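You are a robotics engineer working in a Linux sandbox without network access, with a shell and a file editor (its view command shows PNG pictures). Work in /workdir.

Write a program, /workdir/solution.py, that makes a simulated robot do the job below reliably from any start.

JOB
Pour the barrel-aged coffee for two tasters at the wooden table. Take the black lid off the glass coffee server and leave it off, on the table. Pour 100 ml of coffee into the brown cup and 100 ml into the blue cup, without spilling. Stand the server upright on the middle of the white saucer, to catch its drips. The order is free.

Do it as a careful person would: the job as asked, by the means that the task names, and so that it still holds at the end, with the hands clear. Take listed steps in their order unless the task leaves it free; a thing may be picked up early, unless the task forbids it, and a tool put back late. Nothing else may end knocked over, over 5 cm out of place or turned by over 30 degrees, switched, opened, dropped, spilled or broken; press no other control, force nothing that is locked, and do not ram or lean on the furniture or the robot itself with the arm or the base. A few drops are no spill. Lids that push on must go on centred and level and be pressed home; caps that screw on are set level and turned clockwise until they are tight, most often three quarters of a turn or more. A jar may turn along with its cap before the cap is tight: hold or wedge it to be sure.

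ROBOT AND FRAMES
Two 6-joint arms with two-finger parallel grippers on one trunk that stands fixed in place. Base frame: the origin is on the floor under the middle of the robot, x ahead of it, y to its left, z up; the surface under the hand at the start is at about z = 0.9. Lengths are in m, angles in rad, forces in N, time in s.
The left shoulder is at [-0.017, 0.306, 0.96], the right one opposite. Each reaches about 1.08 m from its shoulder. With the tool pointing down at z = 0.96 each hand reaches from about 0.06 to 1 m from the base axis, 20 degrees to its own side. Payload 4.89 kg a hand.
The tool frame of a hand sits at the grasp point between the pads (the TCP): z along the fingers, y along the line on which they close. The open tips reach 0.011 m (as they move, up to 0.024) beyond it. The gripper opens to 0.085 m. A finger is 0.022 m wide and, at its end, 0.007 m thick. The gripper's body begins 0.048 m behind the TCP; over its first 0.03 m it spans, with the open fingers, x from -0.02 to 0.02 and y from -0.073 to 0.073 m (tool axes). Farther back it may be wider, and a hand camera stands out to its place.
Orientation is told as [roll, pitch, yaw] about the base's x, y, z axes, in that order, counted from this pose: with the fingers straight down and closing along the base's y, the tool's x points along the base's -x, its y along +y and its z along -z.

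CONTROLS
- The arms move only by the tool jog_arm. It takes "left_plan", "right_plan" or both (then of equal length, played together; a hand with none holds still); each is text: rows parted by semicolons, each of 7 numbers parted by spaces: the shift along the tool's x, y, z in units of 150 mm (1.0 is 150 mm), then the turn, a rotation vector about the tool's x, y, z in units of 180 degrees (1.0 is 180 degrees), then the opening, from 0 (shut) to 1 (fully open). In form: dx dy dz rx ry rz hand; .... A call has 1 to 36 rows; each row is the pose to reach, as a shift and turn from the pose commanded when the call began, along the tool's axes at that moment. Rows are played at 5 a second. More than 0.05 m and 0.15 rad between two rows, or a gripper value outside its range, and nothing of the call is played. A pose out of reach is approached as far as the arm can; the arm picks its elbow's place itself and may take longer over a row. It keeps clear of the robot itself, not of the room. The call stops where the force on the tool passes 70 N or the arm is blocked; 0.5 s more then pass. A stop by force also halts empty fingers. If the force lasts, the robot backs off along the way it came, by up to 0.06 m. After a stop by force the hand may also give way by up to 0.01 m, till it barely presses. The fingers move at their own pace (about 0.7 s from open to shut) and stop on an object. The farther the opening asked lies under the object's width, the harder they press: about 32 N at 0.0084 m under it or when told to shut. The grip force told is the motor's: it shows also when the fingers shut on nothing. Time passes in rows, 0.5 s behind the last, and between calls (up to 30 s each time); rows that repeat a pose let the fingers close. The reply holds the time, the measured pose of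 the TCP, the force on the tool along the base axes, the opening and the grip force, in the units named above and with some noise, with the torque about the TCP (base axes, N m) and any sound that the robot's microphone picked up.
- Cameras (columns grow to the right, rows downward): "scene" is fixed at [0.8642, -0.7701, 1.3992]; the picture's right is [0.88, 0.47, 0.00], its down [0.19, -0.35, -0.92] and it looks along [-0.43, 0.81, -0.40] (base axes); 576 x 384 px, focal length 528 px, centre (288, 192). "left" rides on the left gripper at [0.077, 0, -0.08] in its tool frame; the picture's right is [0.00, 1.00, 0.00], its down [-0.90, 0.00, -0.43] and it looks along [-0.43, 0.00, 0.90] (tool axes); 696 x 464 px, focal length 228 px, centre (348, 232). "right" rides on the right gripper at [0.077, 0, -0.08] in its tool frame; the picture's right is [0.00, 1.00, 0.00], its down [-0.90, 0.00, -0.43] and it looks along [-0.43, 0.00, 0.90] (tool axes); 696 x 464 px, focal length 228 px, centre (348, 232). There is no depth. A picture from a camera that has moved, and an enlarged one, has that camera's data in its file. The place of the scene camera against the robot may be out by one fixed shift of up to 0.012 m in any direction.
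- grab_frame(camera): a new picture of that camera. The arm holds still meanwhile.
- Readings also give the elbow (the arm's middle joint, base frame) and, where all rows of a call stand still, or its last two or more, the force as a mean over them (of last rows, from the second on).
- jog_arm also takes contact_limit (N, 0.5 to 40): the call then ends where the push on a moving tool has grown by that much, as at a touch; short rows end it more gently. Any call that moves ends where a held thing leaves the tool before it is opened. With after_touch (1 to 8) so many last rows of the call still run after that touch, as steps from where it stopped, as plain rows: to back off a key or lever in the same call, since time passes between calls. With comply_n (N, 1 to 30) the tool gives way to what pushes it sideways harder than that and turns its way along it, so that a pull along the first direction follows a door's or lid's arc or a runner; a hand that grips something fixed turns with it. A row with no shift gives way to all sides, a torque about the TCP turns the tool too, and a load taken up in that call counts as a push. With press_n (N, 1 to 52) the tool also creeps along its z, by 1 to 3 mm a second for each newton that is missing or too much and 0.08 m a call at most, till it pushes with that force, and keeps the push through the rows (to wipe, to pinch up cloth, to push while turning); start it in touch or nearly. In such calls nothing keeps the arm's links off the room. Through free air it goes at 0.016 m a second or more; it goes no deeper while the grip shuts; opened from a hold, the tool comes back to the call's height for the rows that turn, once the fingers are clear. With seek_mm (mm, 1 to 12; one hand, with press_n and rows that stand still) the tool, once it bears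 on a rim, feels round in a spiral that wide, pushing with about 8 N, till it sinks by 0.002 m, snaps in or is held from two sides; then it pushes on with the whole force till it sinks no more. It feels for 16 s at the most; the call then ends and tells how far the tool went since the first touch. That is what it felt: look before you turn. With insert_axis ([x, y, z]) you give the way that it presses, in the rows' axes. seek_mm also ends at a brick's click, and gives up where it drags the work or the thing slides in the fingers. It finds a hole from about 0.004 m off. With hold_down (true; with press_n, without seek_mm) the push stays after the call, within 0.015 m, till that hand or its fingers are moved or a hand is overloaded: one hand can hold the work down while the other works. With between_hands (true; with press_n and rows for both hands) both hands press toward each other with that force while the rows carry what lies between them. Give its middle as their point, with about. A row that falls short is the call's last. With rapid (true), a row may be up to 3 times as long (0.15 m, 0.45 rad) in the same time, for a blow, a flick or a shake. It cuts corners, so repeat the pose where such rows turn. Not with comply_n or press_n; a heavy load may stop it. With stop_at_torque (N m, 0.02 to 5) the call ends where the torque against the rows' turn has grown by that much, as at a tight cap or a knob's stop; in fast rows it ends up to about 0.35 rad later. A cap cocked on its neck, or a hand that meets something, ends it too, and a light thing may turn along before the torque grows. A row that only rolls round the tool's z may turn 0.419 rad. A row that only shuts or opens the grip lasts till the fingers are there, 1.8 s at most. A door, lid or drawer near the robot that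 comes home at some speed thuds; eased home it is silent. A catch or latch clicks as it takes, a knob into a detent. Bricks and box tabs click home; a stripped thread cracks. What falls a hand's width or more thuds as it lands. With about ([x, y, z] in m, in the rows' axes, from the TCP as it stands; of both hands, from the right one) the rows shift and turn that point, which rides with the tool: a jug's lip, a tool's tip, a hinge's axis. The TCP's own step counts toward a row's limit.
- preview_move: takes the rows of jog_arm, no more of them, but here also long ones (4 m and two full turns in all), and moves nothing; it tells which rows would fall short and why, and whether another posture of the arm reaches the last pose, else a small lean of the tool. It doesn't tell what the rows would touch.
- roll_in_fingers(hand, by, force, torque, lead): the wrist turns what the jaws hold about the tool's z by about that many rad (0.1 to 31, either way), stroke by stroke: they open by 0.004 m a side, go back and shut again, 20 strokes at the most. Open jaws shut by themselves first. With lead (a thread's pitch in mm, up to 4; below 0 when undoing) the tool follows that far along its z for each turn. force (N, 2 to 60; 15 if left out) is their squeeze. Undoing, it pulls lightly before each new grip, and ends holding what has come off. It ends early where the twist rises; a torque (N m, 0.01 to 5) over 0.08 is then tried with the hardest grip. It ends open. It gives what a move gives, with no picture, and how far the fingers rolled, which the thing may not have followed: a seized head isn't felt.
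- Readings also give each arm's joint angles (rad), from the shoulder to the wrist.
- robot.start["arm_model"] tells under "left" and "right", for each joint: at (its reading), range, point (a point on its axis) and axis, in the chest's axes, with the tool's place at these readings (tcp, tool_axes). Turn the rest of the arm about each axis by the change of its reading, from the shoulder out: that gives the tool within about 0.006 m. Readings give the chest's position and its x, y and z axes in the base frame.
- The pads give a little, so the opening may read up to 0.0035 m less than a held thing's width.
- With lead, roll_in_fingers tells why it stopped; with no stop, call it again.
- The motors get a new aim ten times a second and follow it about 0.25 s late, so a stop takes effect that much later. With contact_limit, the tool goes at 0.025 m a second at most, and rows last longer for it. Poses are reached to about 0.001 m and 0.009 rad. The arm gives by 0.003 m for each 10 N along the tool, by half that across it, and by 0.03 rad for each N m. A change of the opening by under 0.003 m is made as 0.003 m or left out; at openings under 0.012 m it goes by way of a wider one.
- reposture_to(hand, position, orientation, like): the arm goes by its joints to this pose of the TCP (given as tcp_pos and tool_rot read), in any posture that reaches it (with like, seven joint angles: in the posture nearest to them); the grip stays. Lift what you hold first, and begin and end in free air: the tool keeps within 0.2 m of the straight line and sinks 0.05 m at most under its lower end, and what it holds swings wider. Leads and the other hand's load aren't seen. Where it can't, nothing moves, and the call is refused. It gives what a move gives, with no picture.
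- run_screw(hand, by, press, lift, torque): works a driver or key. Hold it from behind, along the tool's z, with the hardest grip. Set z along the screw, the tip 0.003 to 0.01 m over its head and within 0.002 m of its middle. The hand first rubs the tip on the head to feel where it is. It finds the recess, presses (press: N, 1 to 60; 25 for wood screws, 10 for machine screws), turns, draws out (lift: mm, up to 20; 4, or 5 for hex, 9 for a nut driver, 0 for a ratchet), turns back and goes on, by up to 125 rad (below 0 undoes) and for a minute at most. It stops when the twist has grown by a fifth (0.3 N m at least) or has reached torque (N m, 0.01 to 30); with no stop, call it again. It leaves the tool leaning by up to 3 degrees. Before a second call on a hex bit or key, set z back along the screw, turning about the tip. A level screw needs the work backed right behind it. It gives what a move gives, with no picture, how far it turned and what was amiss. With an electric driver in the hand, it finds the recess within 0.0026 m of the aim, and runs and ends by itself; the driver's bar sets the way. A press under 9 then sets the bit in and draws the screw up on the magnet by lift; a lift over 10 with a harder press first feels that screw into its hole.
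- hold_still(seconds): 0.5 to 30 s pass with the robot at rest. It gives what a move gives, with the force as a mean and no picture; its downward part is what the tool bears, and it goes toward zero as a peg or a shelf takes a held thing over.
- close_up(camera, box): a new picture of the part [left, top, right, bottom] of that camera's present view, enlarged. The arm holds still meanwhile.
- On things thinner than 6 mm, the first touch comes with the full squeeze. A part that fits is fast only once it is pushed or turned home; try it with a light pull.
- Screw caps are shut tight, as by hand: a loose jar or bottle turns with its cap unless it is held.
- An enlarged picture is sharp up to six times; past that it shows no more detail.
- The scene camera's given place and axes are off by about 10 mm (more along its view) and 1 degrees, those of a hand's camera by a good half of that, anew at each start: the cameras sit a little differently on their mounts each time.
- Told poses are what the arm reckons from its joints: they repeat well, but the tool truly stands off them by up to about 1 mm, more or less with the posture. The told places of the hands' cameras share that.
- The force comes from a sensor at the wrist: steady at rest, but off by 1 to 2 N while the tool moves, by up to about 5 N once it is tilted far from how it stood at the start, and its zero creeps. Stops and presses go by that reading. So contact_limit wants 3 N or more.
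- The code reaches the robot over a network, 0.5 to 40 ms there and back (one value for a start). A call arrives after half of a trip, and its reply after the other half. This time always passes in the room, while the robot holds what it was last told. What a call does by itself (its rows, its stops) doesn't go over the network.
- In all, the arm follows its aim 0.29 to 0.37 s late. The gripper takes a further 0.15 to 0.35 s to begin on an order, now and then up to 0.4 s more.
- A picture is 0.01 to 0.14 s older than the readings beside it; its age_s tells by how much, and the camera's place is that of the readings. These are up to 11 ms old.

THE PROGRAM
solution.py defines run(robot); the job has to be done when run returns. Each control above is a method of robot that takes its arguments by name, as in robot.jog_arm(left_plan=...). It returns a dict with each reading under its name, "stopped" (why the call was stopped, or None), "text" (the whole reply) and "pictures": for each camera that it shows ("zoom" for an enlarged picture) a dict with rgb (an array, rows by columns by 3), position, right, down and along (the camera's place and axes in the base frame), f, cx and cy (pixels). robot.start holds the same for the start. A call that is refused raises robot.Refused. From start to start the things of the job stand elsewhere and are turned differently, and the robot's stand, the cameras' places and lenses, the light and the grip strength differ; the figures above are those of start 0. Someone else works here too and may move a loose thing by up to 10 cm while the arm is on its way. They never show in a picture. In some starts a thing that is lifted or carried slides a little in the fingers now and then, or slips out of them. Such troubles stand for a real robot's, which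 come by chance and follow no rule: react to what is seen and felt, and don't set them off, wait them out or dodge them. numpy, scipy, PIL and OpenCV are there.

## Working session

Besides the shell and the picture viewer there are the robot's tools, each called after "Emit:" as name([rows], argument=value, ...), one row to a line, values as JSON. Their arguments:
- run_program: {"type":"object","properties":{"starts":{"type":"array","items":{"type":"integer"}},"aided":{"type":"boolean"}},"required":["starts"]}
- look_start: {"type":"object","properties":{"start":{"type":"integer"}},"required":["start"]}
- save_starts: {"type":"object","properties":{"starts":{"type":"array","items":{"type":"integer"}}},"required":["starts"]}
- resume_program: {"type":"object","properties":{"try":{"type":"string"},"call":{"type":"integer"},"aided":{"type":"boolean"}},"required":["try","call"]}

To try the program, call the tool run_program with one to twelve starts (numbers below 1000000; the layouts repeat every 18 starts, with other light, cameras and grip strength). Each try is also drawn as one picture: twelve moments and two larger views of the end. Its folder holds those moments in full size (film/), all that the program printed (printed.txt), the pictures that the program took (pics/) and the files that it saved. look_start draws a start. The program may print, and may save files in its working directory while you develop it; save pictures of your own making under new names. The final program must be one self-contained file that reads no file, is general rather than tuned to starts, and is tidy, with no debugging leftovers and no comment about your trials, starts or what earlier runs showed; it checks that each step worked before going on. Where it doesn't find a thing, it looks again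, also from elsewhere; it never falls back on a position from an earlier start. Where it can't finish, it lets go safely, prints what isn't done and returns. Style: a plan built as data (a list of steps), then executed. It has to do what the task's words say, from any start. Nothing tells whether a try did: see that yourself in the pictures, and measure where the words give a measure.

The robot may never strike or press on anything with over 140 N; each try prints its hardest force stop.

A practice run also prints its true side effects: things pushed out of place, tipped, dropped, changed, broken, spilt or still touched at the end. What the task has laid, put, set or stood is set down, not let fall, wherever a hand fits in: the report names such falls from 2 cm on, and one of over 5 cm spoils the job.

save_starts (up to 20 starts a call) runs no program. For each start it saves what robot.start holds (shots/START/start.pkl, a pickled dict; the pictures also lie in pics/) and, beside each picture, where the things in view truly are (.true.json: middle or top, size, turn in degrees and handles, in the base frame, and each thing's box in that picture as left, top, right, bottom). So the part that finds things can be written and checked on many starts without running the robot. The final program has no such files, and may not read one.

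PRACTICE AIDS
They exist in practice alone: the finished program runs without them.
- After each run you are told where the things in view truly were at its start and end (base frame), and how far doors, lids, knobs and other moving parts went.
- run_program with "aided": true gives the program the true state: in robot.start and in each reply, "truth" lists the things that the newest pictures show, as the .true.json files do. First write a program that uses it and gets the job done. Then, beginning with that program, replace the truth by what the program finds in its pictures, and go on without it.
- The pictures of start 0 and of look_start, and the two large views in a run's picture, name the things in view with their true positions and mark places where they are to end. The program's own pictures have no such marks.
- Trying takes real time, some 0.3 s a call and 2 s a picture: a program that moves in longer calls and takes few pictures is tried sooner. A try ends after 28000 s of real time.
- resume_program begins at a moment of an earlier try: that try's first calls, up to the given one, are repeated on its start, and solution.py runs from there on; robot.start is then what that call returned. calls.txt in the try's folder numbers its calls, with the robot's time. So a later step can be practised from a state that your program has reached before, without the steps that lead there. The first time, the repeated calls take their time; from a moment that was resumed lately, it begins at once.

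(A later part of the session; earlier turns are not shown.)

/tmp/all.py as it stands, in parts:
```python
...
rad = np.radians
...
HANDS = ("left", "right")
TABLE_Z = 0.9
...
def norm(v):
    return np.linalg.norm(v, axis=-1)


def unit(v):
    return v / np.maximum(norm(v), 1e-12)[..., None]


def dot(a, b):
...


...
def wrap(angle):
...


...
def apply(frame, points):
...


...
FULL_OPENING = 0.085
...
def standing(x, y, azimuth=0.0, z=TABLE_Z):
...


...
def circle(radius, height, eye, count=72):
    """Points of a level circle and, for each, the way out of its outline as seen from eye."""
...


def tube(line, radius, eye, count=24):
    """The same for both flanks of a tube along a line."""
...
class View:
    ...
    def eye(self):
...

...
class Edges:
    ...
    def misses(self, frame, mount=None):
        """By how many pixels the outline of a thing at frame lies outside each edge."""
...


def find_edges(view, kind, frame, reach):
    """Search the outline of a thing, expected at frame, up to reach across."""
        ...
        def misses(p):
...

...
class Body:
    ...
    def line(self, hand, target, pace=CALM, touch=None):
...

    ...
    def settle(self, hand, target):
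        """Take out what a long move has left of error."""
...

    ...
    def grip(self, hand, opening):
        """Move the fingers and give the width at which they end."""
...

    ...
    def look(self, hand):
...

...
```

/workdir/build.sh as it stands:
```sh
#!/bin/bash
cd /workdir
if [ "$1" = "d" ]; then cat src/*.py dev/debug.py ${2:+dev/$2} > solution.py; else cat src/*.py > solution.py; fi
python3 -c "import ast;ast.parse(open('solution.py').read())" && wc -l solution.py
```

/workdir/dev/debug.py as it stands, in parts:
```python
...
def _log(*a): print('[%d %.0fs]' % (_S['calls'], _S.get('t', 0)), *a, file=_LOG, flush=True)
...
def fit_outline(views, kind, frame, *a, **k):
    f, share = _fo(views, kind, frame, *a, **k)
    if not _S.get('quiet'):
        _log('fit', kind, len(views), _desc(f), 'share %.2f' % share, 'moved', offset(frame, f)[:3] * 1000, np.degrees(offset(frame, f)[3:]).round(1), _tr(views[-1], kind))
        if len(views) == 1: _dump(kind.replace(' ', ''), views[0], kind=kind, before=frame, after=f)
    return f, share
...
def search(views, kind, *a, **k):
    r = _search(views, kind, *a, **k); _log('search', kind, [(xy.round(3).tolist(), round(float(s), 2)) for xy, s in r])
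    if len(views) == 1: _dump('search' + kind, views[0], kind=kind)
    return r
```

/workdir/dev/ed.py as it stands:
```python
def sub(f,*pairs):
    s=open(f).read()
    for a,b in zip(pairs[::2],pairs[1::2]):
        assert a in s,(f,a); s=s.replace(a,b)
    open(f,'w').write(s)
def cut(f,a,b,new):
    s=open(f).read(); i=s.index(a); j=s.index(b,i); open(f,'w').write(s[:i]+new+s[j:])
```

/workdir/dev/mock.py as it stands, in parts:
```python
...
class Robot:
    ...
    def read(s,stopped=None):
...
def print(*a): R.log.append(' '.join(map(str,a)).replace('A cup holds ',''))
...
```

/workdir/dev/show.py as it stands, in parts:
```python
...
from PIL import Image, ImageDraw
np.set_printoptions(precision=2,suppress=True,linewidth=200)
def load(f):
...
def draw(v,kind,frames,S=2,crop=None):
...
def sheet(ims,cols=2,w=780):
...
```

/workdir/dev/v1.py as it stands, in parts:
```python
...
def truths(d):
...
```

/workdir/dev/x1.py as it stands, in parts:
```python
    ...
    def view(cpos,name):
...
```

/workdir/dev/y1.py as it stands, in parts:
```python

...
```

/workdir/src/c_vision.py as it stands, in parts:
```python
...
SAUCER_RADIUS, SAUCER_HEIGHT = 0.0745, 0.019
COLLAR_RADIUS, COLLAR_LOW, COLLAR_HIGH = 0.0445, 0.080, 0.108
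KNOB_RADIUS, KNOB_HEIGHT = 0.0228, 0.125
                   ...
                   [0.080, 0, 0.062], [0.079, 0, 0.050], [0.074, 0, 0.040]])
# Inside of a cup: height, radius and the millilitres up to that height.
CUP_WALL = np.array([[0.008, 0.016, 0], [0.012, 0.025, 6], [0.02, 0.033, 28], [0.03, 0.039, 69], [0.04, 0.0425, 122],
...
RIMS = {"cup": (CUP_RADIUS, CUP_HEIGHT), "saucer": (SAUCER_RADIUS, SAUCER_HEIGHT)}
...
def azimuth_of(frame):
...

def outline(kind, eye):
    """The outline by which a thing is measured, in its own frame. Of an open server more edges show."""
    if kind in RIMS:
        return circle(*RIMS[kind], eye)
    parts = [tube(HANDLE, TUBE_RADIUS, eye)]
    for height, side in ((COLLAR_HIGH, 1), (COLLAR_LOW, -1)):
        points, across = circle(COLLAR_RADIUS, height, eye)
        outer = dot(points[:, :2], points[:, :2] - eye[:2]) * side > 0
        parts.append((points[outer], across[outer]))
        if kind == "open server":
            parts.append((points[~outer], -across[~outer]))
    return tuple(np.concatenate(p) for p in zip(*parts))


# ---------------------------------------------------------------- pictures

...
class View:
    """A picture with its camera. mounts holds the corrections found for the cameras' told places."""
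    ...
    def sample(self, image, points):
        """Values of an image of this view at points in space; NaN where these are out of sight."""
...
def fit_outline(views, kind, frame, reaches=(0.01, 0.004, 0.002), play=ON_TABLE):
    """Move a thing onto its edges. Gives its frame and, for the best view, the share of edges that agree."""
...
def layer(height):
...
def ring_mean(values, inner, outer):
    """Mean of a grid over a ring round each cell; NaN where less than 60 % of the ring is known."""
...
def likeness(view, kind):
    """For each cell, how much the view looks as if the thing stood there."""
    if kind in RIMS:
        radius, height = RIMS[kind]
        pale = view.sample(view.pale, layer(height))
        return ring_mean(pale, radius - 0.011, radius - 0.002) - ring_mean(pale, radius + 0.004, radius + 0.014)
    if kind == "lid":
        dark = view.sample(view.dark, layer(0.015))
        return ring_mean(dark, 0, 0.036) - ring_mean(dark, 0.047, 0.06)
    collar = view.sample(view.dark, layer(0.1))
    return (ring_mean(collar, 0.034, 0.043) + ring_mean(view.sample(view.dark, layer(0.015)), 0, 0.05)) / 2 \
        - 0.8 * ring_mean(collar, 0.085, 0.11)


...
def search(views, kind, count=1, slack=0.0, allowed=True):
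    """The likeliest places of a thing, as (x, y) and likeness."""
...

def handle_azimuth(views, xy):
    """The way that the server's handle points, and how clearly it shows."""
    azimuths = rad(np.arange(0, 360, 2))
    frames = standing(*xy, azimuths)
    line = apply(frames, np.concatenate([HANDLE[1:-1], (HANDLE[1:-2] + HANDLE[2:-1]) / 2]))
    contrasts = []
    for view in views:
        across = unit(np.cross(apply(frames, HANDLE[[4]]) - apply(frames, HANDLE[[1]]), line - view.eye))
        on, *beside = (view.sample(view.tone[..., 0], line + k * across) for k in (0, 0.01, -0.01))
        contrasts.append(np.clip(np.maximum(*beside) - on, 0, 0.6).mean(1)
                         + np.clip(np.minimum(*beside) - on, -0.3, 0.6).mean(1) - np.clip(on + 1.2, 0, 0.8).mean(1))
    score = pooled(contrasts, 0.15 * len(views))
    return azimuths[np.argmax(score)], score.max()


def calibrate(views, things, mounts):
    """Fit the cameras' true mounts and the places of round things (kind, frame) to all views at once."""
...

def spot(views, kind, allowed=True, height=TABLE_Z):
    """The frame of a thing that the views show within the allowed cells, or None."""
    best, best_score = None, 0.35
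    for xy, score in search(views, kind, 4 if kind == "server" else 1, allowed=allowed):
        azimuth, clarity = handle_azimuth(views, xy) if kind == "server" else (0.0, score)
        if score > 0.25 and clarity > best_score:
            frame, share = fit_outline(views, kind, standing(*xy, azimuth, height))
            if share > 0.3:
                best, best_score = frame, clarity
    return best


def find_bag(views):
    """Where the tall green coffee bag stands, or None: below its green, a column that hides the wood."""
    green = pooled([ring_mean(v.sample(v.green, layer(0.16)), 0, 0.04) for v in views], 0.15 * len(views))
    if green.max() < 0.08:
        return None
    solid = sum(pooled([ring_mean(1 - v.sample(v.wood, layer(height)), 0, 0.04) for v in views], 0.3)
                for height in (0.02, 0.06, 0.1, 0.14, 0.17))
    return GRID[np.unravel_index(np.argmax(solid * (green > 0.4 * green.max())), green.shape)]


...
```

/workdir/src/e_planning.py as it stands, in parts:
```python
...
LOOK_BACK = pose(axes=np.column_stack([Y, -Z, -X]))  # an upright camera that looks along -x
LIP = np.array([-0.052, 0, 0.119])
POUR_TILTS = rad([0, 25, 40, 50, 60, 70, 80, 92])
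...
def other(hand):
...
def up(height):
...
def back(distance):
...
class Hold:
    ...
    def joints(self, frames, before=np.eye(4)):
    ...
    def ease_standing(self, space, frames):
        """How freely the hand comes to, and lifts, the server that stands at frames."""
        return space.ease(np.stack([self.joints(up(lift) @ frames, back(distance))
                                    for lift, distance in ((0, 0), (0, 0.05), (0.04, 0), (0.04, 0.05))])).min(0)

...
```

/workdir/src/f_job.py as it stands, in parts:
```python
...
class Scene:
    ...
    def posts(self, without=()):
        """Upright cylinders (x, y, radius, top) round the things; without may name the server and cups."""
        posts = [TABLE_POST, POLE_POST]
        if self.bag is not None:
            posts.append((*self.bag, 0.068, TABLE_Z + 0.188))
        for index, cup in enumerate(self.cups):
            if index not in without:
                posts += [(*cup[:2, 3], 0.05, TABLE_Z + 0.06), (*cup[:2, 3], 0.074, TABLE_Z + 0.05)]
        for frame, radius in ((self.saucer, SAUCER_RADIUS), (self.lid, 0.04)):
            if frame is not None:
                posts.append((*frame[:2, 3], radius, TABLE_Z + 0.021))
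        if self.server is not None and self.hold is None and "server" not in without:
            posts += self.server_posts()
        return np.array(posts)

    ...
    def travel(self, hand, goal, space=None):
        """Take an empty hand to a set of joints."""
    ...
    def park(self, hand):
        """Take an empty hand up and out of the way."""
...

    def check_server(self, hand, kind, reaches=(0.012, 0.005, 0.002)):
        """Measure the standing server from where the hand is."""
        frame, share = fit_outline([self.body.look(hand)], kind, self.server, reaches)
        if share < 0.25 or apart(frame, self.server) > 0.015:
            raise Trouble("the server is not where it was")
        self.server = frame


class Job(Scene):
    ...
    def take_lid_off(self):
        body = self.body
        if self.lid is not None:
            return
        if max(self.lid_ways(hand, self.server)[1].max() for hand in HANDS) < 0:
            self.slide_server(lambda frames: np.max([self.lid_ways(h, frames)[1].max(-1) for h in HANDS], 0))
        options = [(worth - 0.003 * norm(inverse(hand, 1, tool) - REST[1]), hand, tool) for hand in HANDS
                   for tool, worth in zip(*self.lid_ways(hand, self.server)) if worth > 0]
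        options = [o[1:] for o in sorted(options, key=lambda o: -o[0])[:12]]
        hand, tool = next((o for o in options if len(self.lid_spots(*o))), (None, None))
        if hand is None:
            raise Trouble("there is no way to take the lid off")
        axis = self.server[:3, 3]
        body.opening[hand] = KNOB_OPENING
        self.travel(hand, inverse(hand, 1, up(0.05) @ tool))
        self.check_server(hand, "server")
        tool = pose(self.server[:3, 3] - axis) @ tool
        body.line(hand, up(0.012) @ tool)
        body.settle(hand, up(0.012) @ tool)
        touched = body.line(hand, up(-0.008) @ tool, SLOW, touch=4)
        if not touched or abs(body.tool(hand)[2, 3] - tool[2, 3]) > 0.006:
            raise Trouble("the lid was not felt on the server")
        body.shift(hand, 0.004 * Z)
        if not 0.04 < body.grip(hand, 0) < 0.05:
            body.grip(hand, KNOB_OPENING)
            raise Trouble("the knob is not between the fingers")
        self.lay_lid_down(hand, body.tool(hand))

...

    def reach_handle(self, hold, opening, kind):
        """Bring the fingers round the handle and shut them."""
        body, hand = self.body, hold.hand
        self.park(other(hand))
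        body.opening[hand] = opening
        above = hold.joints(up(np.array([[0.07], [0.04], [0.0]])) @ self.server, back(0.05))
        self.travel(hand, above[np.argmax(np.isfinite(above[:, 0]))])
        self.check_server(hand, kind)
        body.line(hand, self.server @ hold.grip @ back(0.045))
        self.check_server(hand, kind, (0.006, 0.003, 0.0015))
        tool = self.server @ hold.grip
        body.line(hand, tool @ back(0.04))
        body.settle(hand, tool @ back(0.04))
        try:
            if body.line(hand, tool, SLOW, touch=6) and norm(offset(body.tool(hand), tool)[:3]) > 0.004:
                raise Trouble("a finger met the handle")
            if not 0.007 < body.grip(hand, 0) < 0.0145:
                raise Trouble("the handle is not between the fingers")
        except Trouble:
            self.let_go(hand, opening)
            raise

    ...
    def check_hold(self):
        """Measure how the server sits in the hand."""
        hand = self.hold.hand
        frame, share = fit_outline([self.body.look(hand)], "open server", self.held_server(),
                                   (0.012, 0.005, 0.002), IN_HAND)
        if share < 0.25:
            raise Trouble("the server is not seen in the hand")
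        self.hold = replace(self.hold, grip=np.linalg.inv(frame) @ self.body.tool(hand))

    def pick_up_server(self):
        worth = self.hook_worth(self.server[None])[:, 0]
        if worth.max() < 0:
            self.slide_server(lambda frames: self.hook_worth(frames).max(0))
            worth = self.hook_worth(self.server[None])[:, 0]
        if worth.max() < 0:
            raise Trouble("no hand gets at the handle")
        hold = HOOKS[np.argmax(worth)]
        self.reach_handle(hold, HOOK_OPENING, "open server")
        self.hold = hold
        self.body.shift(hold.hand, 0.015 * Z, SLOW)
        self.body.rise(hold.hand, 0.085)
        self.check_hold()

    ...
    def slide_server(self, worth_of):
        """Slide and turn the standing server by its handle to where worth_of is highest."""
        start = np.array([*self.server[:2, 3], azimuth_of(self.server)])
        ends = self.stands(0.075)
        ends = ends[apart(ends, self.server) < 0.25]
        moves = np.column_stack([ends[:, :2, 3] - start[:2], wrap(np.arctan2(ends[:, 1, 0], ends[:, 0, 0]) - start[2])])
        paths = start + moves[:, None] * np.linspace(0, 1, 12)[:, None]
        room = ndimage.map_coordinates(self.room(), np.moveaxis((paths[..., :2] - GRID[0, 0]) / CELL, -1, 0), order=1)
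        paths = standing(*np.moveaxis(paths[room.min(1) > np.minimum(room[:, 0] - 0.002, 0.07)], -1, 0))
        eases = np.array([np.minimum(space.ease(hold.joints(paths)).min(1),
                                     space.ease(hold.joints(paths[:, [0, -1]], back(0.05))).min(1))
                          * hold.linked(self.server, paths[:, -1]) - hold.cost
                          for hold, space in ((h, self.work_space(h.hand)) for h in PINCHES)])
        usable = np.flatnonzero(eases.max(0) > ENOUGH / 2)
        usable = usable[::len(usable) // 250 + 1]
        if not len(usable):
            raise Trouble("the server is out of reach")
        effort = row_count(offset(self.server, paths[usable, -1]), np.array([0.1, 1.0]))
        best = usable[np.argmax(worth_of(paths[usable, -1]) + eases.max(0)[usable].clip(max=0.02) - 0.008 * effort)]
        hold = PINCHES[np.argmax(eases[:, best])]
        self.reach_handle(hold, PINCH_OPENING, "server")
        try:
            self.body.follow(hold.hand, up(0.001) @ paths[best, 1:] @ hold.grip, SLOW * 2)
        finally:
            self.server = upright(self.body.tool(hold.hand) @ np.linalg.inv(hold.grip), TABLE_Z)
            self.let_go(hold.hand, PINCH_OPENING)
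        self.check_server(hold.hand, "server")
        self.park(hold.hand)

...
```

Emit:
run_program(starts=[12], aided=true)

```text
start 12: the program crashed; ended at 54 s after 24 calls; force stops 0; side effects: none; picture: runs/013_start12/film.png
truly, at the start (base frame, m): coffee server middle [0.52, -0.073, 0.96], turned 132.0 degrees; coffee cup middle [0.308, 0.008, 0.929], turned -172.0 degrees; coffee cup middle [0.688, 0.127, 0.929], turned 90.0 degrees; saucer middle [0.857, -0.049, 0.91], turned -1.0 degrees; coffee bag middle [0.508, 0.217, 0.992], turned 71.0 degrees; server lid middle [0.513, -0.065, 1.017], turned 133.0 degrees
truly, at the end (base frame, m): coffee server middle [0.52, -0.073, 0.96], turned 132.0 degrees; coffee cup middle [0.308, 0.008, 0.929], turned -172.0 degrees; coffee cup middle [0.688, 0.127, 0.929], turned 90.0 degrees; saucer middle [0.857, -0.049, 0.91], turned -1.0 degrees; coffee bag middle [0.508, 0.217, 0.992], turned 71.0 degrees; server lid middle [0.513, -0.065, 1.017], turned 133.0 degrees
truly, parts that move: kitchen scale tare button slides from 0 (shut) to 2 (open) mm: -0 at the start, -0 to -0 on the way, -0 at the end
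Traceback (most recent call last):
  File "solution.py", line 1405, in run
    job=Job(robot); job.regroup(); job.take_lid_off(); b=job.body
                    ~~~~~~~~~~~^^
  File "solution.py", line 1294, in regroup
    self.survey()
    ~~~~~~~~~~~^^
  File "solution.py", line 890, in survey
    self.identify(views)
    ~~~~~~~~~~~~~^^^^^^^
  File "solution.py", line 1388, in g
    try: return f(self, *a, **k)
                ~^^^^^^^^^^^^^^^
  File "solution.py", line 898, in identify
    raise Trouble("the server is not to be seen")
<run_path>.Trouble: the server is not to be seen
```

```bash
cd /workdir && cut -c1-230 runs/013_start12/log.txt; sed -i 's/job.regroup(); job.take_lid_off()/attempt(job,"a",Job.regroup); attempt(job,"b",Job.take_lid_off)/' dev/y1.py; sed -i 's/COLLAR_LOW, COLLAR_HIGH = 0.0445, 0.080/COLLAR_LOW, COLLAR_HIGH = 0.0445, 0.087/' src/c_vision.py; ./build.sh d y1.py
```

```text
[24 54s] > identify
[24 54s] search cup [([0.688, 0.138], 0.82), ([0.296, 0.006], 0.74)]
[24 54s] search saucer [([0.852, -0.05], 0.79)]
[24 54s] mounts 3 {'left': array([  0.819,   3.729,   1.827,   1.324, -12.814,  -7.842]), 'right': array([ 0.534,  4.571, -0.403, -4.911, 12.499, -0.571])}
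[24 54s] search server [([0.516, -0.066], 0.63), ([0.8, -0.194], 0.54), ([0.888, -0.174], 0.29), ([0.516, 0.206], 0.27)]
[24 54s] ! identify: the server is not to be seen
1417 solution.py
```

Emit:
run_program(starts=[12], aided=true)

```text
start 12: the program ran to its end; ended at 177 s after 82 calls; force stops 0; side effects: none; picture: runs/014_start12/film.png
truly, at the start (base frame, m): coffee server middle [0.52, -0.073, 0.96], turned 132.0 degrees; coffee cup middle [0.308, 0.008, 0.929], turned -172.0 degrees; coffee cup middle [0.688, 0.127, 0.929], turned 90.0 degrees; saucer middle [0.857, -0.049, 0.91], turned -1.0 degrees; coffee bag middle [0.508, 0.217, 0.992], turned 71.0 degrees; server lid middle [0.513, -0.065, 1.017], turned 133.0 degrees
truly, at the end (base frame, m): coffee server middle [0.52, -0.073, 0.96], turned 133.0 degrees; coffee cup middle [0.308, 0.008, 0.929], turned -172.0 degrees; coffee cup middle [0.688, 0.127, 0.929], turned 90.0 degrees; saucer middle [0.857, -0.049, 0.91], turned -1.0 degrees; coffee bag middle [0.508, 0.217, 0.992], turned 71.0 degrees; server lid middle [0.46, -0.218, 0.911], turned 133.0 degrees
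truly, parts that move: kitchen scale tare button slides from 0 (shut) to 2 (open) mm: -0 at the start, -0 to -0 on the way, -0 at the end
```

```bash
cd /workdir && ls runs/014_start12/*probe* | tr '\n' ' '; python3 dev/show.py $(ls runs/014_start12/*probe*.pkl | head -9)
```

```text
runs/014_start12/v040_probe90_15.pkl runs/014_start12/v044_probe-90_15.pkl runs/014_start12/v048_probe90_45.pkl runs/014_start12/v051_probe-90_45.pkl runs/014_start12/v054_probe180_50.pkl runs/014_start12/v057_probe45_75.pkl runs/014_start12/v060_probe-135_30.pkl runs/014_start12/v065_probe-90_15.pkl runs/014_start12/v068_probe-90_45.pkl runs/014_start12/v071_probe0_50.pkl runs/014_start12/v074_probe180_50.pkl runs/014_start12/v077_probe45_75.pkl runs/014_start12/v080_probe-135_30.pkl 
```

View /workdir/dev/o.png

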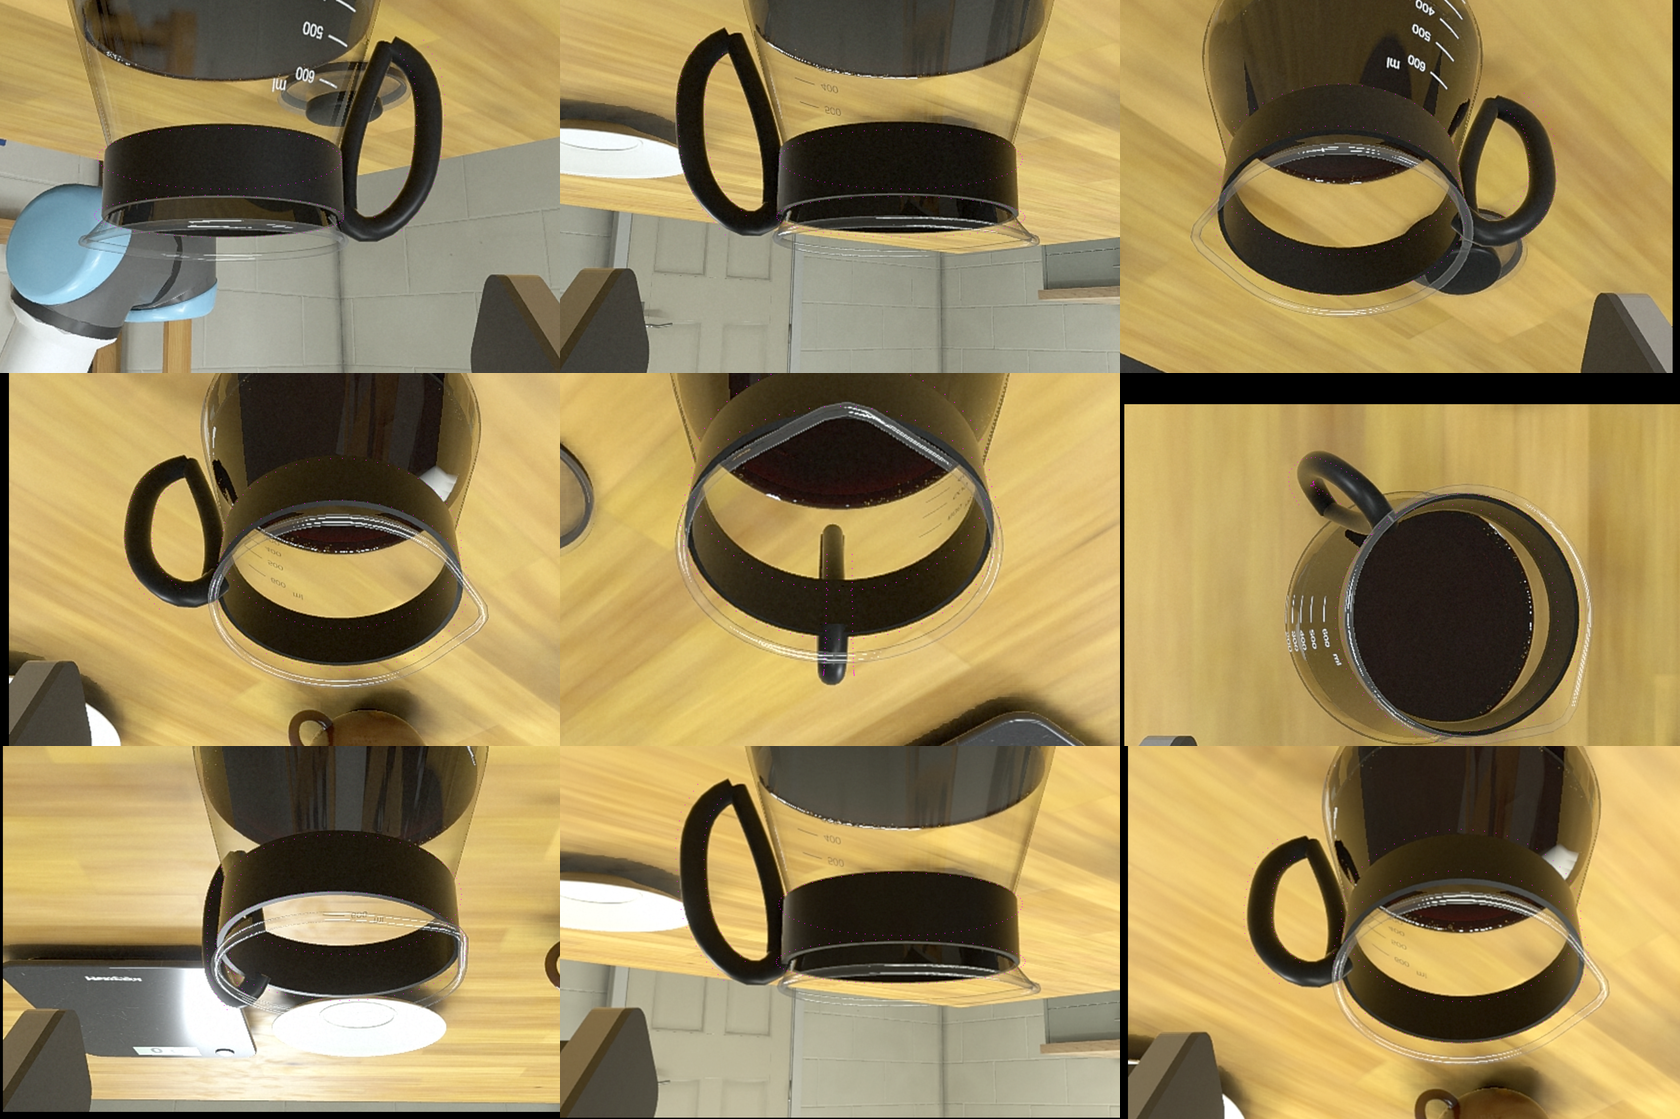

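```bash
cd /workdir && cat > dev/fitmodel.py <<'EOF'
import sys; sys.path.insert(0,'dev')
exec(open('dev/show.py').read().split("if __name__")[0])
V=[load(f) for f in sorted(glob.glob('runs/014_start12/*probe*.pkl'))]
H0=np.array([[0.055,0,0.1105],[0.060,0,0.110],[0.068,0,0.102],[0.075,0,0.090],[0.078,0,0.078],[0.080,0,0.062],[0.079,0,0.050],[0.074,0,0.040]])
Nrm=unit(np.cross(np.gradient(H0,axis=0),-Y)); Nrm*=np.sign(Nrm[3,0])
def model(p,eye):
    parts=[tube(H0+Nrm*p[7:15,None],p[6],eye,40)]
    for (ro,z,ri),side in((p[0:3],1),(p[3:6],-1)):
        pts,ac=circle(0.043,z,eye); outer=dot(unit(pts[:,:2]),eye[:2]*-1/norm(eye[:2]))*side>0
        o=circle(ro,z,eye); i=circle(ri,z,eye); parts+=[(o[0][outer],o[1][outer]),(i[0][~outer],-i[1][~outer])]
    return tuple(np.concatenate(a) for a in zip(*parts))
p=np.array([0.0425,0.108,0.0405,0.0425,0.083,0.0405,0.005]+[0]*8+[0.5124,-0.0646,rad(-47.6)]+[0]*2*len(V))
eyes=[apply(np.linalg.inv(standing(*p[15:18])),v.eye[None])[0] for v,d in V]
for reach in(0.005,0.003,0.002,0.001,0.001):
    E=[]
    for k,(v,d) in enumerate(V):
        fr=standing(*p[15:18]); own,ac=model(p,eyes[k]); outline=lambda kind,eye:(own,ac)
        v.mounts=dict(d['mounts']); v.mounts[v.camera]=d['mounts'][v.camera]+np.array([0,0,0,*p[18+2*k:20+2*k],0])
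        e=find_edges(v,'x',fr,reach); idx=[np.argmin(norm(own-q)) for q in e.points]; E.append((e,idx))
    def res(p):
        out=[]
        for k,((v,d),(e,idx)) in enumerate(zip(V,E)):
            e.points=model(p,eyes[k])[0][idx]; out.append(e.misses(standing(*p[15:18]),d['mounts'][v.camera]+np.array([0,0,0,*p[18+2*k:20+2*k],0])))
        return np.concatenate(out+[p[18:]*1000,np.diff(p[7:15],2)*300])
    f=least_squares(res,p,loss='cauchy',f_scale=reach*400,x_scale=0.001); p=f.x
    print(reach,p[:7]*1000,p[15:17]*1000,np.degrees(p[17]),np.median(abs(f.fun)),np.mean(abs(f.fun)<0.7))
print((H0+Nrm*p[7:15,None])[:,::2]*1000); print(p[18:]*1000)
ims=[]
for k in(0,3,4,8):
    v,d=V[k]; outline=lambda kind,eye:model(p,eye); im=draw(v,'x',[standing(*p[15:18])],1); ims.append(im)
sheet(ims,2,696)
EOF
python3 dev/fitmodel.py
```

```text
0.005 [ 43.24 107.75  41.05  43.16  85.21  41.15   4.54] [512.67 -64.14] -47.3827741643037 0.6979072226417834 0.5010158472165787
0.003 [ 43.36 107.46  41.1   43.28  85.1   41.17   4.56] [512.79 -64.34] -47.343609408694576 0.5170749227308403 0.5878296146044625
0.002 [ 43.38 107.49  41.17  43.34  85.21  41.14   4.56] [512.92 -64.43] -47.34528505126592 0.4702578750239984 0.6175732217573222
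0.001 [ 43.38 107.28  41.23  43.4   84.9   41.16   4.55] [512.91 -64.56] -47.32999627244567 0.36085011060330674 0.6850209986000934
0.001 [ 43.34 107.41  41.21  43.38  85.04  41.12   4.51] [512.95 -64.56] -47.32152273577769 0.3456955990594298 0.6971267074894018
[[ 54.99 110.4 ]
 [ 59.24 108.84]
 [ 67.76 101.82]
 [ 74.54  89.81]
 [ 77.24  77.86]
 [ 79.07  61.97]
 [ 77.    50.55]
 [ 70.47  41.76]]
[ 1.02 -0.19 -5.39  0.38  4.03  0.09 -3.73 -1.68 -1.34  3.38 -4.75 -5.45 -4.17  2.12  1.43 -6.64  3.32 -5.2   4.16  1.23 -1.48 -4.27 -7.    1.13  1.46 -5.06]
```

View /workdir/dev/o.png

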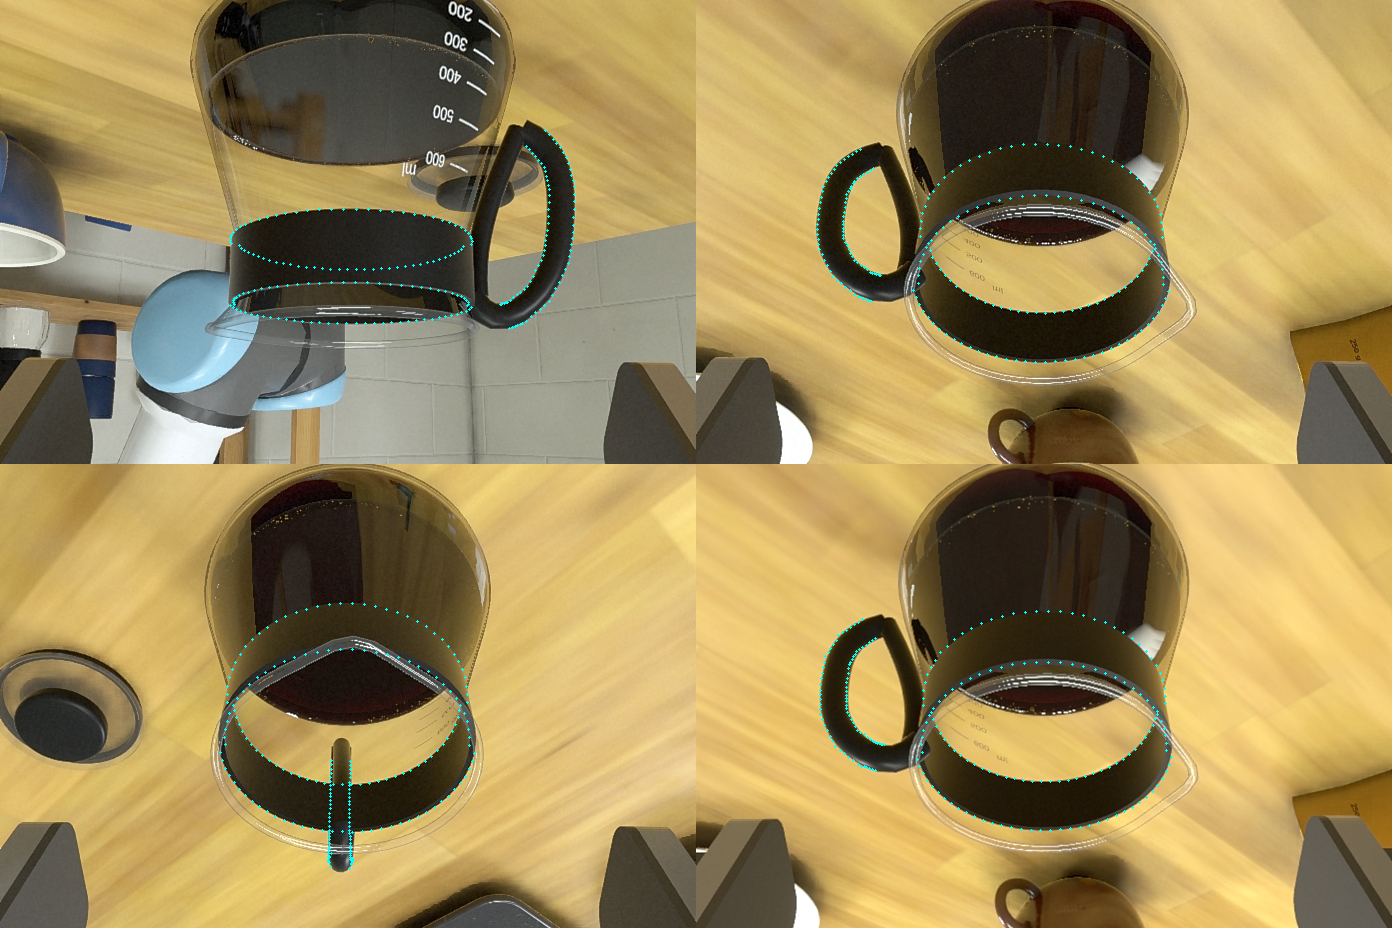

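```bash
cd /workdir && python3 - <<'EOF'
import sys; sys.path.insert(0,'dev')
from ed import *
f='src/c_vision.py'
cut(f,'COLLAR_RADIUS, COLLAR_LOW','# Inside of a cup','''COLLAR_OUTSIDE, COLLAR_INSIDE, COLLAR_LOW, COLLAR_HIGH = 0.0434, 0.0412, 0.085, 0.1074
KNOB_RADIUS, KNOB_LAID = 0.0228, 0.02
TUBE_RADIUS = 0.0046
HANDLE = np.array([[0.0592, 0, 0.1088], [0.0678, 0, 0.1018], [0.0745, 0, 0.0898], [0.0772, 0, 0.0779],
                   [0.0791, 0, 0.062], [0.077, 0, 0.0505], [0.0705, 0, 0.0418]])
''')
cut(f,'def outline(kind, eye):','# ---------------------------------------------------------------- pictures','''def outline(kind, eye):
    """The outline by which a thing is measured, in its own frame."""
    if kind in RIMS:
        return circle(*RIMS[kind], eye)
    parts = [tube(HANDLE, TUBE_RADIUS, eye)] if kind == "server" else []
    for height, side in ((COLLAR_HIGH, 1), (COLLAR_LOW, -1)):
        for radius, outward in ((COLLAR_OUTSIDE, 1), (COLLAR_INSIDE, -1)):
            points, across = circle(radius, height, eye)
            shows = dot(points[:, :2], points[:, :2] - eye[:2]) * side * outward > 0
            parts.append((points[shows], outward * across[shows]))
    return tuple(np.concatenate(p) for p in zip(*parts))


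''')
cut(f,'def spot(','def find_bag','''def spot(views, kind, allowed=True, height=TABLE_Z):
    """The frame of a thing that the views show within the allowed cells, or None."""
    best, best_score = None, 0.35
    for xy, score in search(views, kind, 3 if kind == "server" else 1, allowed=allowed):
        frame = standing(*xy, 0.0, height)
        if kind == "server":
            xy = fit_outline(views, "collar", frame, (0.012, 0.005))[0][:2, 3]
            azimuth, score = handle_azimuth(views, xy, height)
            frame = standing(*xy, azimuth, height)
        if score > best_score:
            frame, share = fit_outline(views, kind, frame)
            if share > 0.3:
                best, best_score = frame, score
    return best


''')
sub(f,'def handle_azimuth(views, xy):','def handle_azimuth(views, xy, height):','frames = standing(*xy, azimuths)','frames = standing(*xy, azimuths, height)',
'''view.sample(view.dark, layer(0.015))
        return ring_mean(dark, 0, 0.036) - ring_mean(dark, 0.047, 0.06)''','''view.sample(view.dark, layer(KNOB_LAID))
        return ring_mean(dark, 0, KNOB_RADIUS - 0.002) - 2 * ring_mean(dark, 0.047, 0.06)''')
s=open('src/f_job.py').read()
s=s.replace('def check_server(self, hand, kind, reaches','def check_server(self, hand, reaches').replace('[self.body.look(hand)], kind, self.server','[self.body.look(hand)], "server", self.server')
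s=s.replace(', "open server")',')').replace('hand, "server")','hand)').replace('"open server"','"server"').replace('PINCH_OPENING, "server")','PINCH_OPENING)')
open('src/f_job.py','w').write(s)
cut('src/f_job.py','    def reach_handle','        try:\n            if body.line','''    def reach_handle(self, hold, opening):
        """Bring the fingers round the handle and shut them."""
        body, hand = self.body, hold.hand
        self.park(other(hand))
        body.opening[hand] = FULL_OPENING
        above = hold.joints(up(np.array([[0.06], [0.04], [0.0]])) @ self.server, back(STAND_OFF))
        self.travel(hand, above[np.argmax(np.isfinite(above[:, 0]))])
        self.check_server(hand)
        body.line(hand, self.server @ hold.grip @ back(STAND_OFF))
        self.check_server(hand, (0.006, 0.003, 0.0015))
        tool = self.server @ hold.grip
        body.grip(hand, opening)
        body.line(hand, tool @ back(0.035))
        body.settle(hand, tool @ back(0.035))
''')
sub('src/e_planning.py','((0, 0), (0, 0.05), (0.04, 0), (0.04, 0.05))','itertools.product((0, 0.04), (0, STAND_OFF))','LIP = np','STAND_OFF = 0.07  # from where a hand measures the handle\nLIP = np')
sub('src/f_job.py','[0, -1]], back(0.05))','[0, -1]], back(STAND_OFF))')
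EOF
cat > dev/v4.py <<'EOF'
import sys; sys.path.insert(0,'dev')
exec(open('dev/show.py').read().split("if __name__")[0])
exec(open('dev/v1.py').read().split("if __name__")[0].split('np.set_printoptions')[1].split('\n',1)[1])
import time
np.set_printoptions(precision=1)
for f in sys.argv[1:]:
    d=pickle.load(open(f,'rb'))[:10]; tr=truths(d); t0=time.time()
    mounts={c:np.zeros(6) for c in HANDS}; views=[View(x[0],x[1],mounts,0.085) for x in d]
    calibrate(views,[(kind,standing(*xy)) for kind,count in(("cup",2),("saucer",1)) for xy,score in search(views,kind,count,0.008) if score>0.4],mounts)
    out=[]
    for xy,sc in search(views,'server',3):
        fr,sh=fit_outline(views,'collar',standing(*xy),(0.012,0.005)); az,cl=handle_azimuth(views,fr[:2,3],TABLE_Z); F,s2=fit_outline(views,'server',standing(*fr[:2,3],az))
        if norm(xy-tr['server'])<0.03: out.append('TRUE %.2f col %s %.2f clar %.2f az %.1f fit %s %.1f sh %.2f'%(sc,(fr[:2,3]-tr['server'])*1000,sh,cl,np.degrees(wrap(az-tr['az'])),(F[:2,3]-tr['server'])*1000,np.degrees(wrap(azimuth_of(F)-tr['az'])),s2))
        else: out.append('(%.2f %.2f %.2f)'%(sc,cl,s2))
    print(f[5:].replace('survey',''),*sorted(out,reverse=True),'%.0fs'%(time.time()-t0),flush=True)
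EOF
export OMP_NUM_THREADS=1 OPENBLAS_NUM_THREADS=1; (python3 dev/v4.py runs/009*/survey.pkl > /tmp/a & python3 dev/v4.py runs/01[234]*/survey*.pkl >/tmp/b; wait); cat /tmp/a /tmp/b
```

```text
009_start0/.pkl TRUE 0.49 col [-1.  -1.3] 0.52 clar 0.76 az -3.0 fit [-1.1 -1.3] 0.3 sh 0.61 (0.51 0.01 0.11) (0.28 0.02 0.10) 5s
009_start1/.pkl TRUE 0.54 col [1.1 2.7] 0.65 clar 0.69 az 1.0 fit [1.1 2.1] -0.7 sh 0.57 (0.49 0.14 0.11) (0.31 0.67 0.23) 6s
009_start11/.pkl TRUE 0.63 col [ 1.5 -0.5] 0.67 clar 0.72 az 0.0 fit [ 0.8 -0.5] -0.6 sh 0.70 (0.48 0.23 0.12) (0.29 0.17 0.10) 5s
009_start13/.pkl TRUE 0.54 col [-0.4 -2.3] 0.59 clar 0.86 az 1.0 fit [-0.7 -2.2] 0.7 sh 0.61 (0.53 0.09 0.06) (0.29 0.02 0.09) 5s
009_start14/.pkl TRUE 0.58 col [2.2 1. ] 0.65 clar 0.91 az 1.0 fit [2. 1.] -0.4 sh 0.69 (0.52 0.24 0.15) (0.36 0.37 0.19) 5s
009_start15/.pkl TRUE 0.51 col [-1.5  1. ] 0.63 clar 0.80 az 1.0 fit [-1.9  1.2] -0.7 sh 0.61 (0.53 0.03 0.10) (0.29 0.03 0.18) 5s
009_start17/.pkl TRUE 0.55 col [0.7 0.7] 0.52 clar 0.81 az -1.0 fit [1.4 0.1] -0.6 sh 0.66 (0.53 0.05 0.08) (0.29 0.03 0.09) 7s
009_start3/.pkl TRUE 0.62 col [-0.1 -0.4] 0.54 clar 0.98 az 1.0 fit [ 0.  -0.4] 0.1 sh 0.61 (0.54 0.14 0.08) (0.27 0.27 0.22) 4s
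009_start5/.pkl TRUE 0.54 col [-1.5 -0.7] 0.51 clar 0.62 az 1.0 fit [-1.2 -0.9] 0.5 sh 0.49 (0.54 0.06 0.09) (0.30 0.02 0.06) 5s
009_start7/.pkl TRUE 0.60 col [0.7 1. ] 0.56 clar 0.74 az 0.0 fit [0.  0.2] -0.6 sh 0.61 (0.54 0.09 0.10) (0.29 -0.04 0.08) 5s
009_start8/.pkl TRUE 0.45 col [-2.   0.6] 0.49 clar 0.62 az -1.0 fit [-1.8  0.8] -0.1 sh 0.62 (0.52 0.12 0.08) (0.28 0.03 0.09) 5s
009_start9/.pkl TRUE 0.64 col [-0.5  1.6] 0.64 clar 0.80 az -1.0 fit [-0.3  1.2] 0.3 sh 0.66 (0.54 0.09 0.10) (0.28 0.03 0.08) 5s
012_start12/1.pkl TRUE 0.63 col [ 0.  -0.7] 0.56 clar 0.68 az -0.0 fit [ 0.2 -0.6] 0.5 sh 0.54 (0.54 0.07 0.09) (0.29 0.02 0.08) 6s
012_start12/2.pkl TRUE 0.66 col [-0.4 -0.1] 0.68 clar 0.81 az -0.0 fit [-0.5  0.1] 0.8 sh 0.60 (0.61 0.09 0.17) (0.32 0.03 0.19) 6s
012_start12/3.pkl TRUE 0.62 col [-0.3  0. ] 0.70 clar 0.67 az -0.0 fit [-0.2 -0. ] 0.6 sh 0.63 (0.49 0.11 0.10) (0.31 -0.08 0.18) 6s
012_start12/4.pkl TRUE 0.52 col [0.8 0.5] 0.75 clar 0.67 az -0.0 fit [0.5 0.8] -0.1 sh 0.62 (0.57 0.16 0.14) (0.33 0.03 0.10) 2s
012_start12/5.pkl TRUE 0.66 col [-0.6 -0.6] 0.68 clar 0.78 az -0.0 fit [-0.7 -0.4] 1.0 sh 0.67 (0.62 0.02 0.14) (0.37 0.04 0.10) 5s
013_start12/1.pkl TRUE 0.63 col [-0.1 -0.7] 0.58 clar 0.69 az 2.0 fit [-0.1 -0.6] 0.7 sh 0.56 (0.54 0.08 0.10) (0.29 0.02 0.07) 6s
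014_start12/1.pkl TRUE 0.63 col [ 0.1 -0.6] 0.54 clar 0.69 az -0.0 fit [ 0.1 -0.5] 0.7 sh 0.59 (0.54 0.06 0.10) (0.29 0.02 0.08) 5s
```

```bash
cd /workdir && python3 - <<'EOF'
import sys; sys.path.insert(0,'dev')
from ed import *
f='src/c_vision.py'
sub(f,'best, best_score = None, 0.35','best, best_worth = None, 0.0','''        if score > best_score:
            frame, share = fit_outline(views, kind, frame)
            if share > 0.3:
                best, best_score = frame, score''','''        if score > 0.35:
            frame, share = fit_outline(views, kind, frame)
            if share > 0.3 and score * share > best_worth:
                best, best_worth = frame, score * share''')
sub('dev/debug.py',"    if not _S.get('quiet'):","    if not _S.get('quiet') and (len(views) == 1 or kind == 'server' and share > 0.3):","_log('search', kind,","len(views) > 5 or _log('search', kind,")
EOF
./build.sh d
```

```text
1407 solution.py
```

Emit:
run_program(starts=[12], aided=true)

```text
start 12: the program ran to its end; ended at 487 s after 237 calls; force stops 0; side effects: none; picture: runs/015_start12/film.png
truly, at the start (base frame, m): coffee server middle [0.52, -0.073, 0.96], turned 132.0 degrees; coffee cup middle [0.308, 0.008, 0.929], turned -172.0 degrees; coffee cup middle [0.688, 0.127, 0.929], turned 90.0 degrees; saucer middle [0.857, -0.049, 0.91], turned -1.0 degrees; coffee bag middle [0.508, 0.217, 0.992], turned 71.0 degrees; server lid middle [0.513, -0.065, 1.017], turned 133.0 degrees
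truly, at the end (base frame, m): coffee server middle [0.86, -0.061, 0.971], turned 118.0 degrees; coffee cup middle [0.308, 0.008, 0.929], turned -172.0 degrees; coffee cup middle [0.688, 0.127, 0.929], turned 90.0 degrees; saucer middle [0.857, -0.05, 0.91], turned -3.0 degrees; coffee bag middle [0.508, 0.217, 0.992], turned 71.0 degrees
truly, parts that move: kitchen scale tare button slides from 0 (shut) to 2 (open) mm: -0 at the start, -0 to -0 on the way, -0 at the end
Could not pour 100 ml into one cup: the cup holds only 90 ml.
Could not pour 100 ml into one cup: the cup holds only 93 ml.
Could not pour 100 ml into one cup: the cup holds only 94 ml.
A cup holds 97 ml.
Could not pour 100 ml into the other cup: the cup holds only 93 ml.
Could not pour 100 ml into the other cup: the cup holds only 94 ml.
A cup holds 97 ml.
Done.
```

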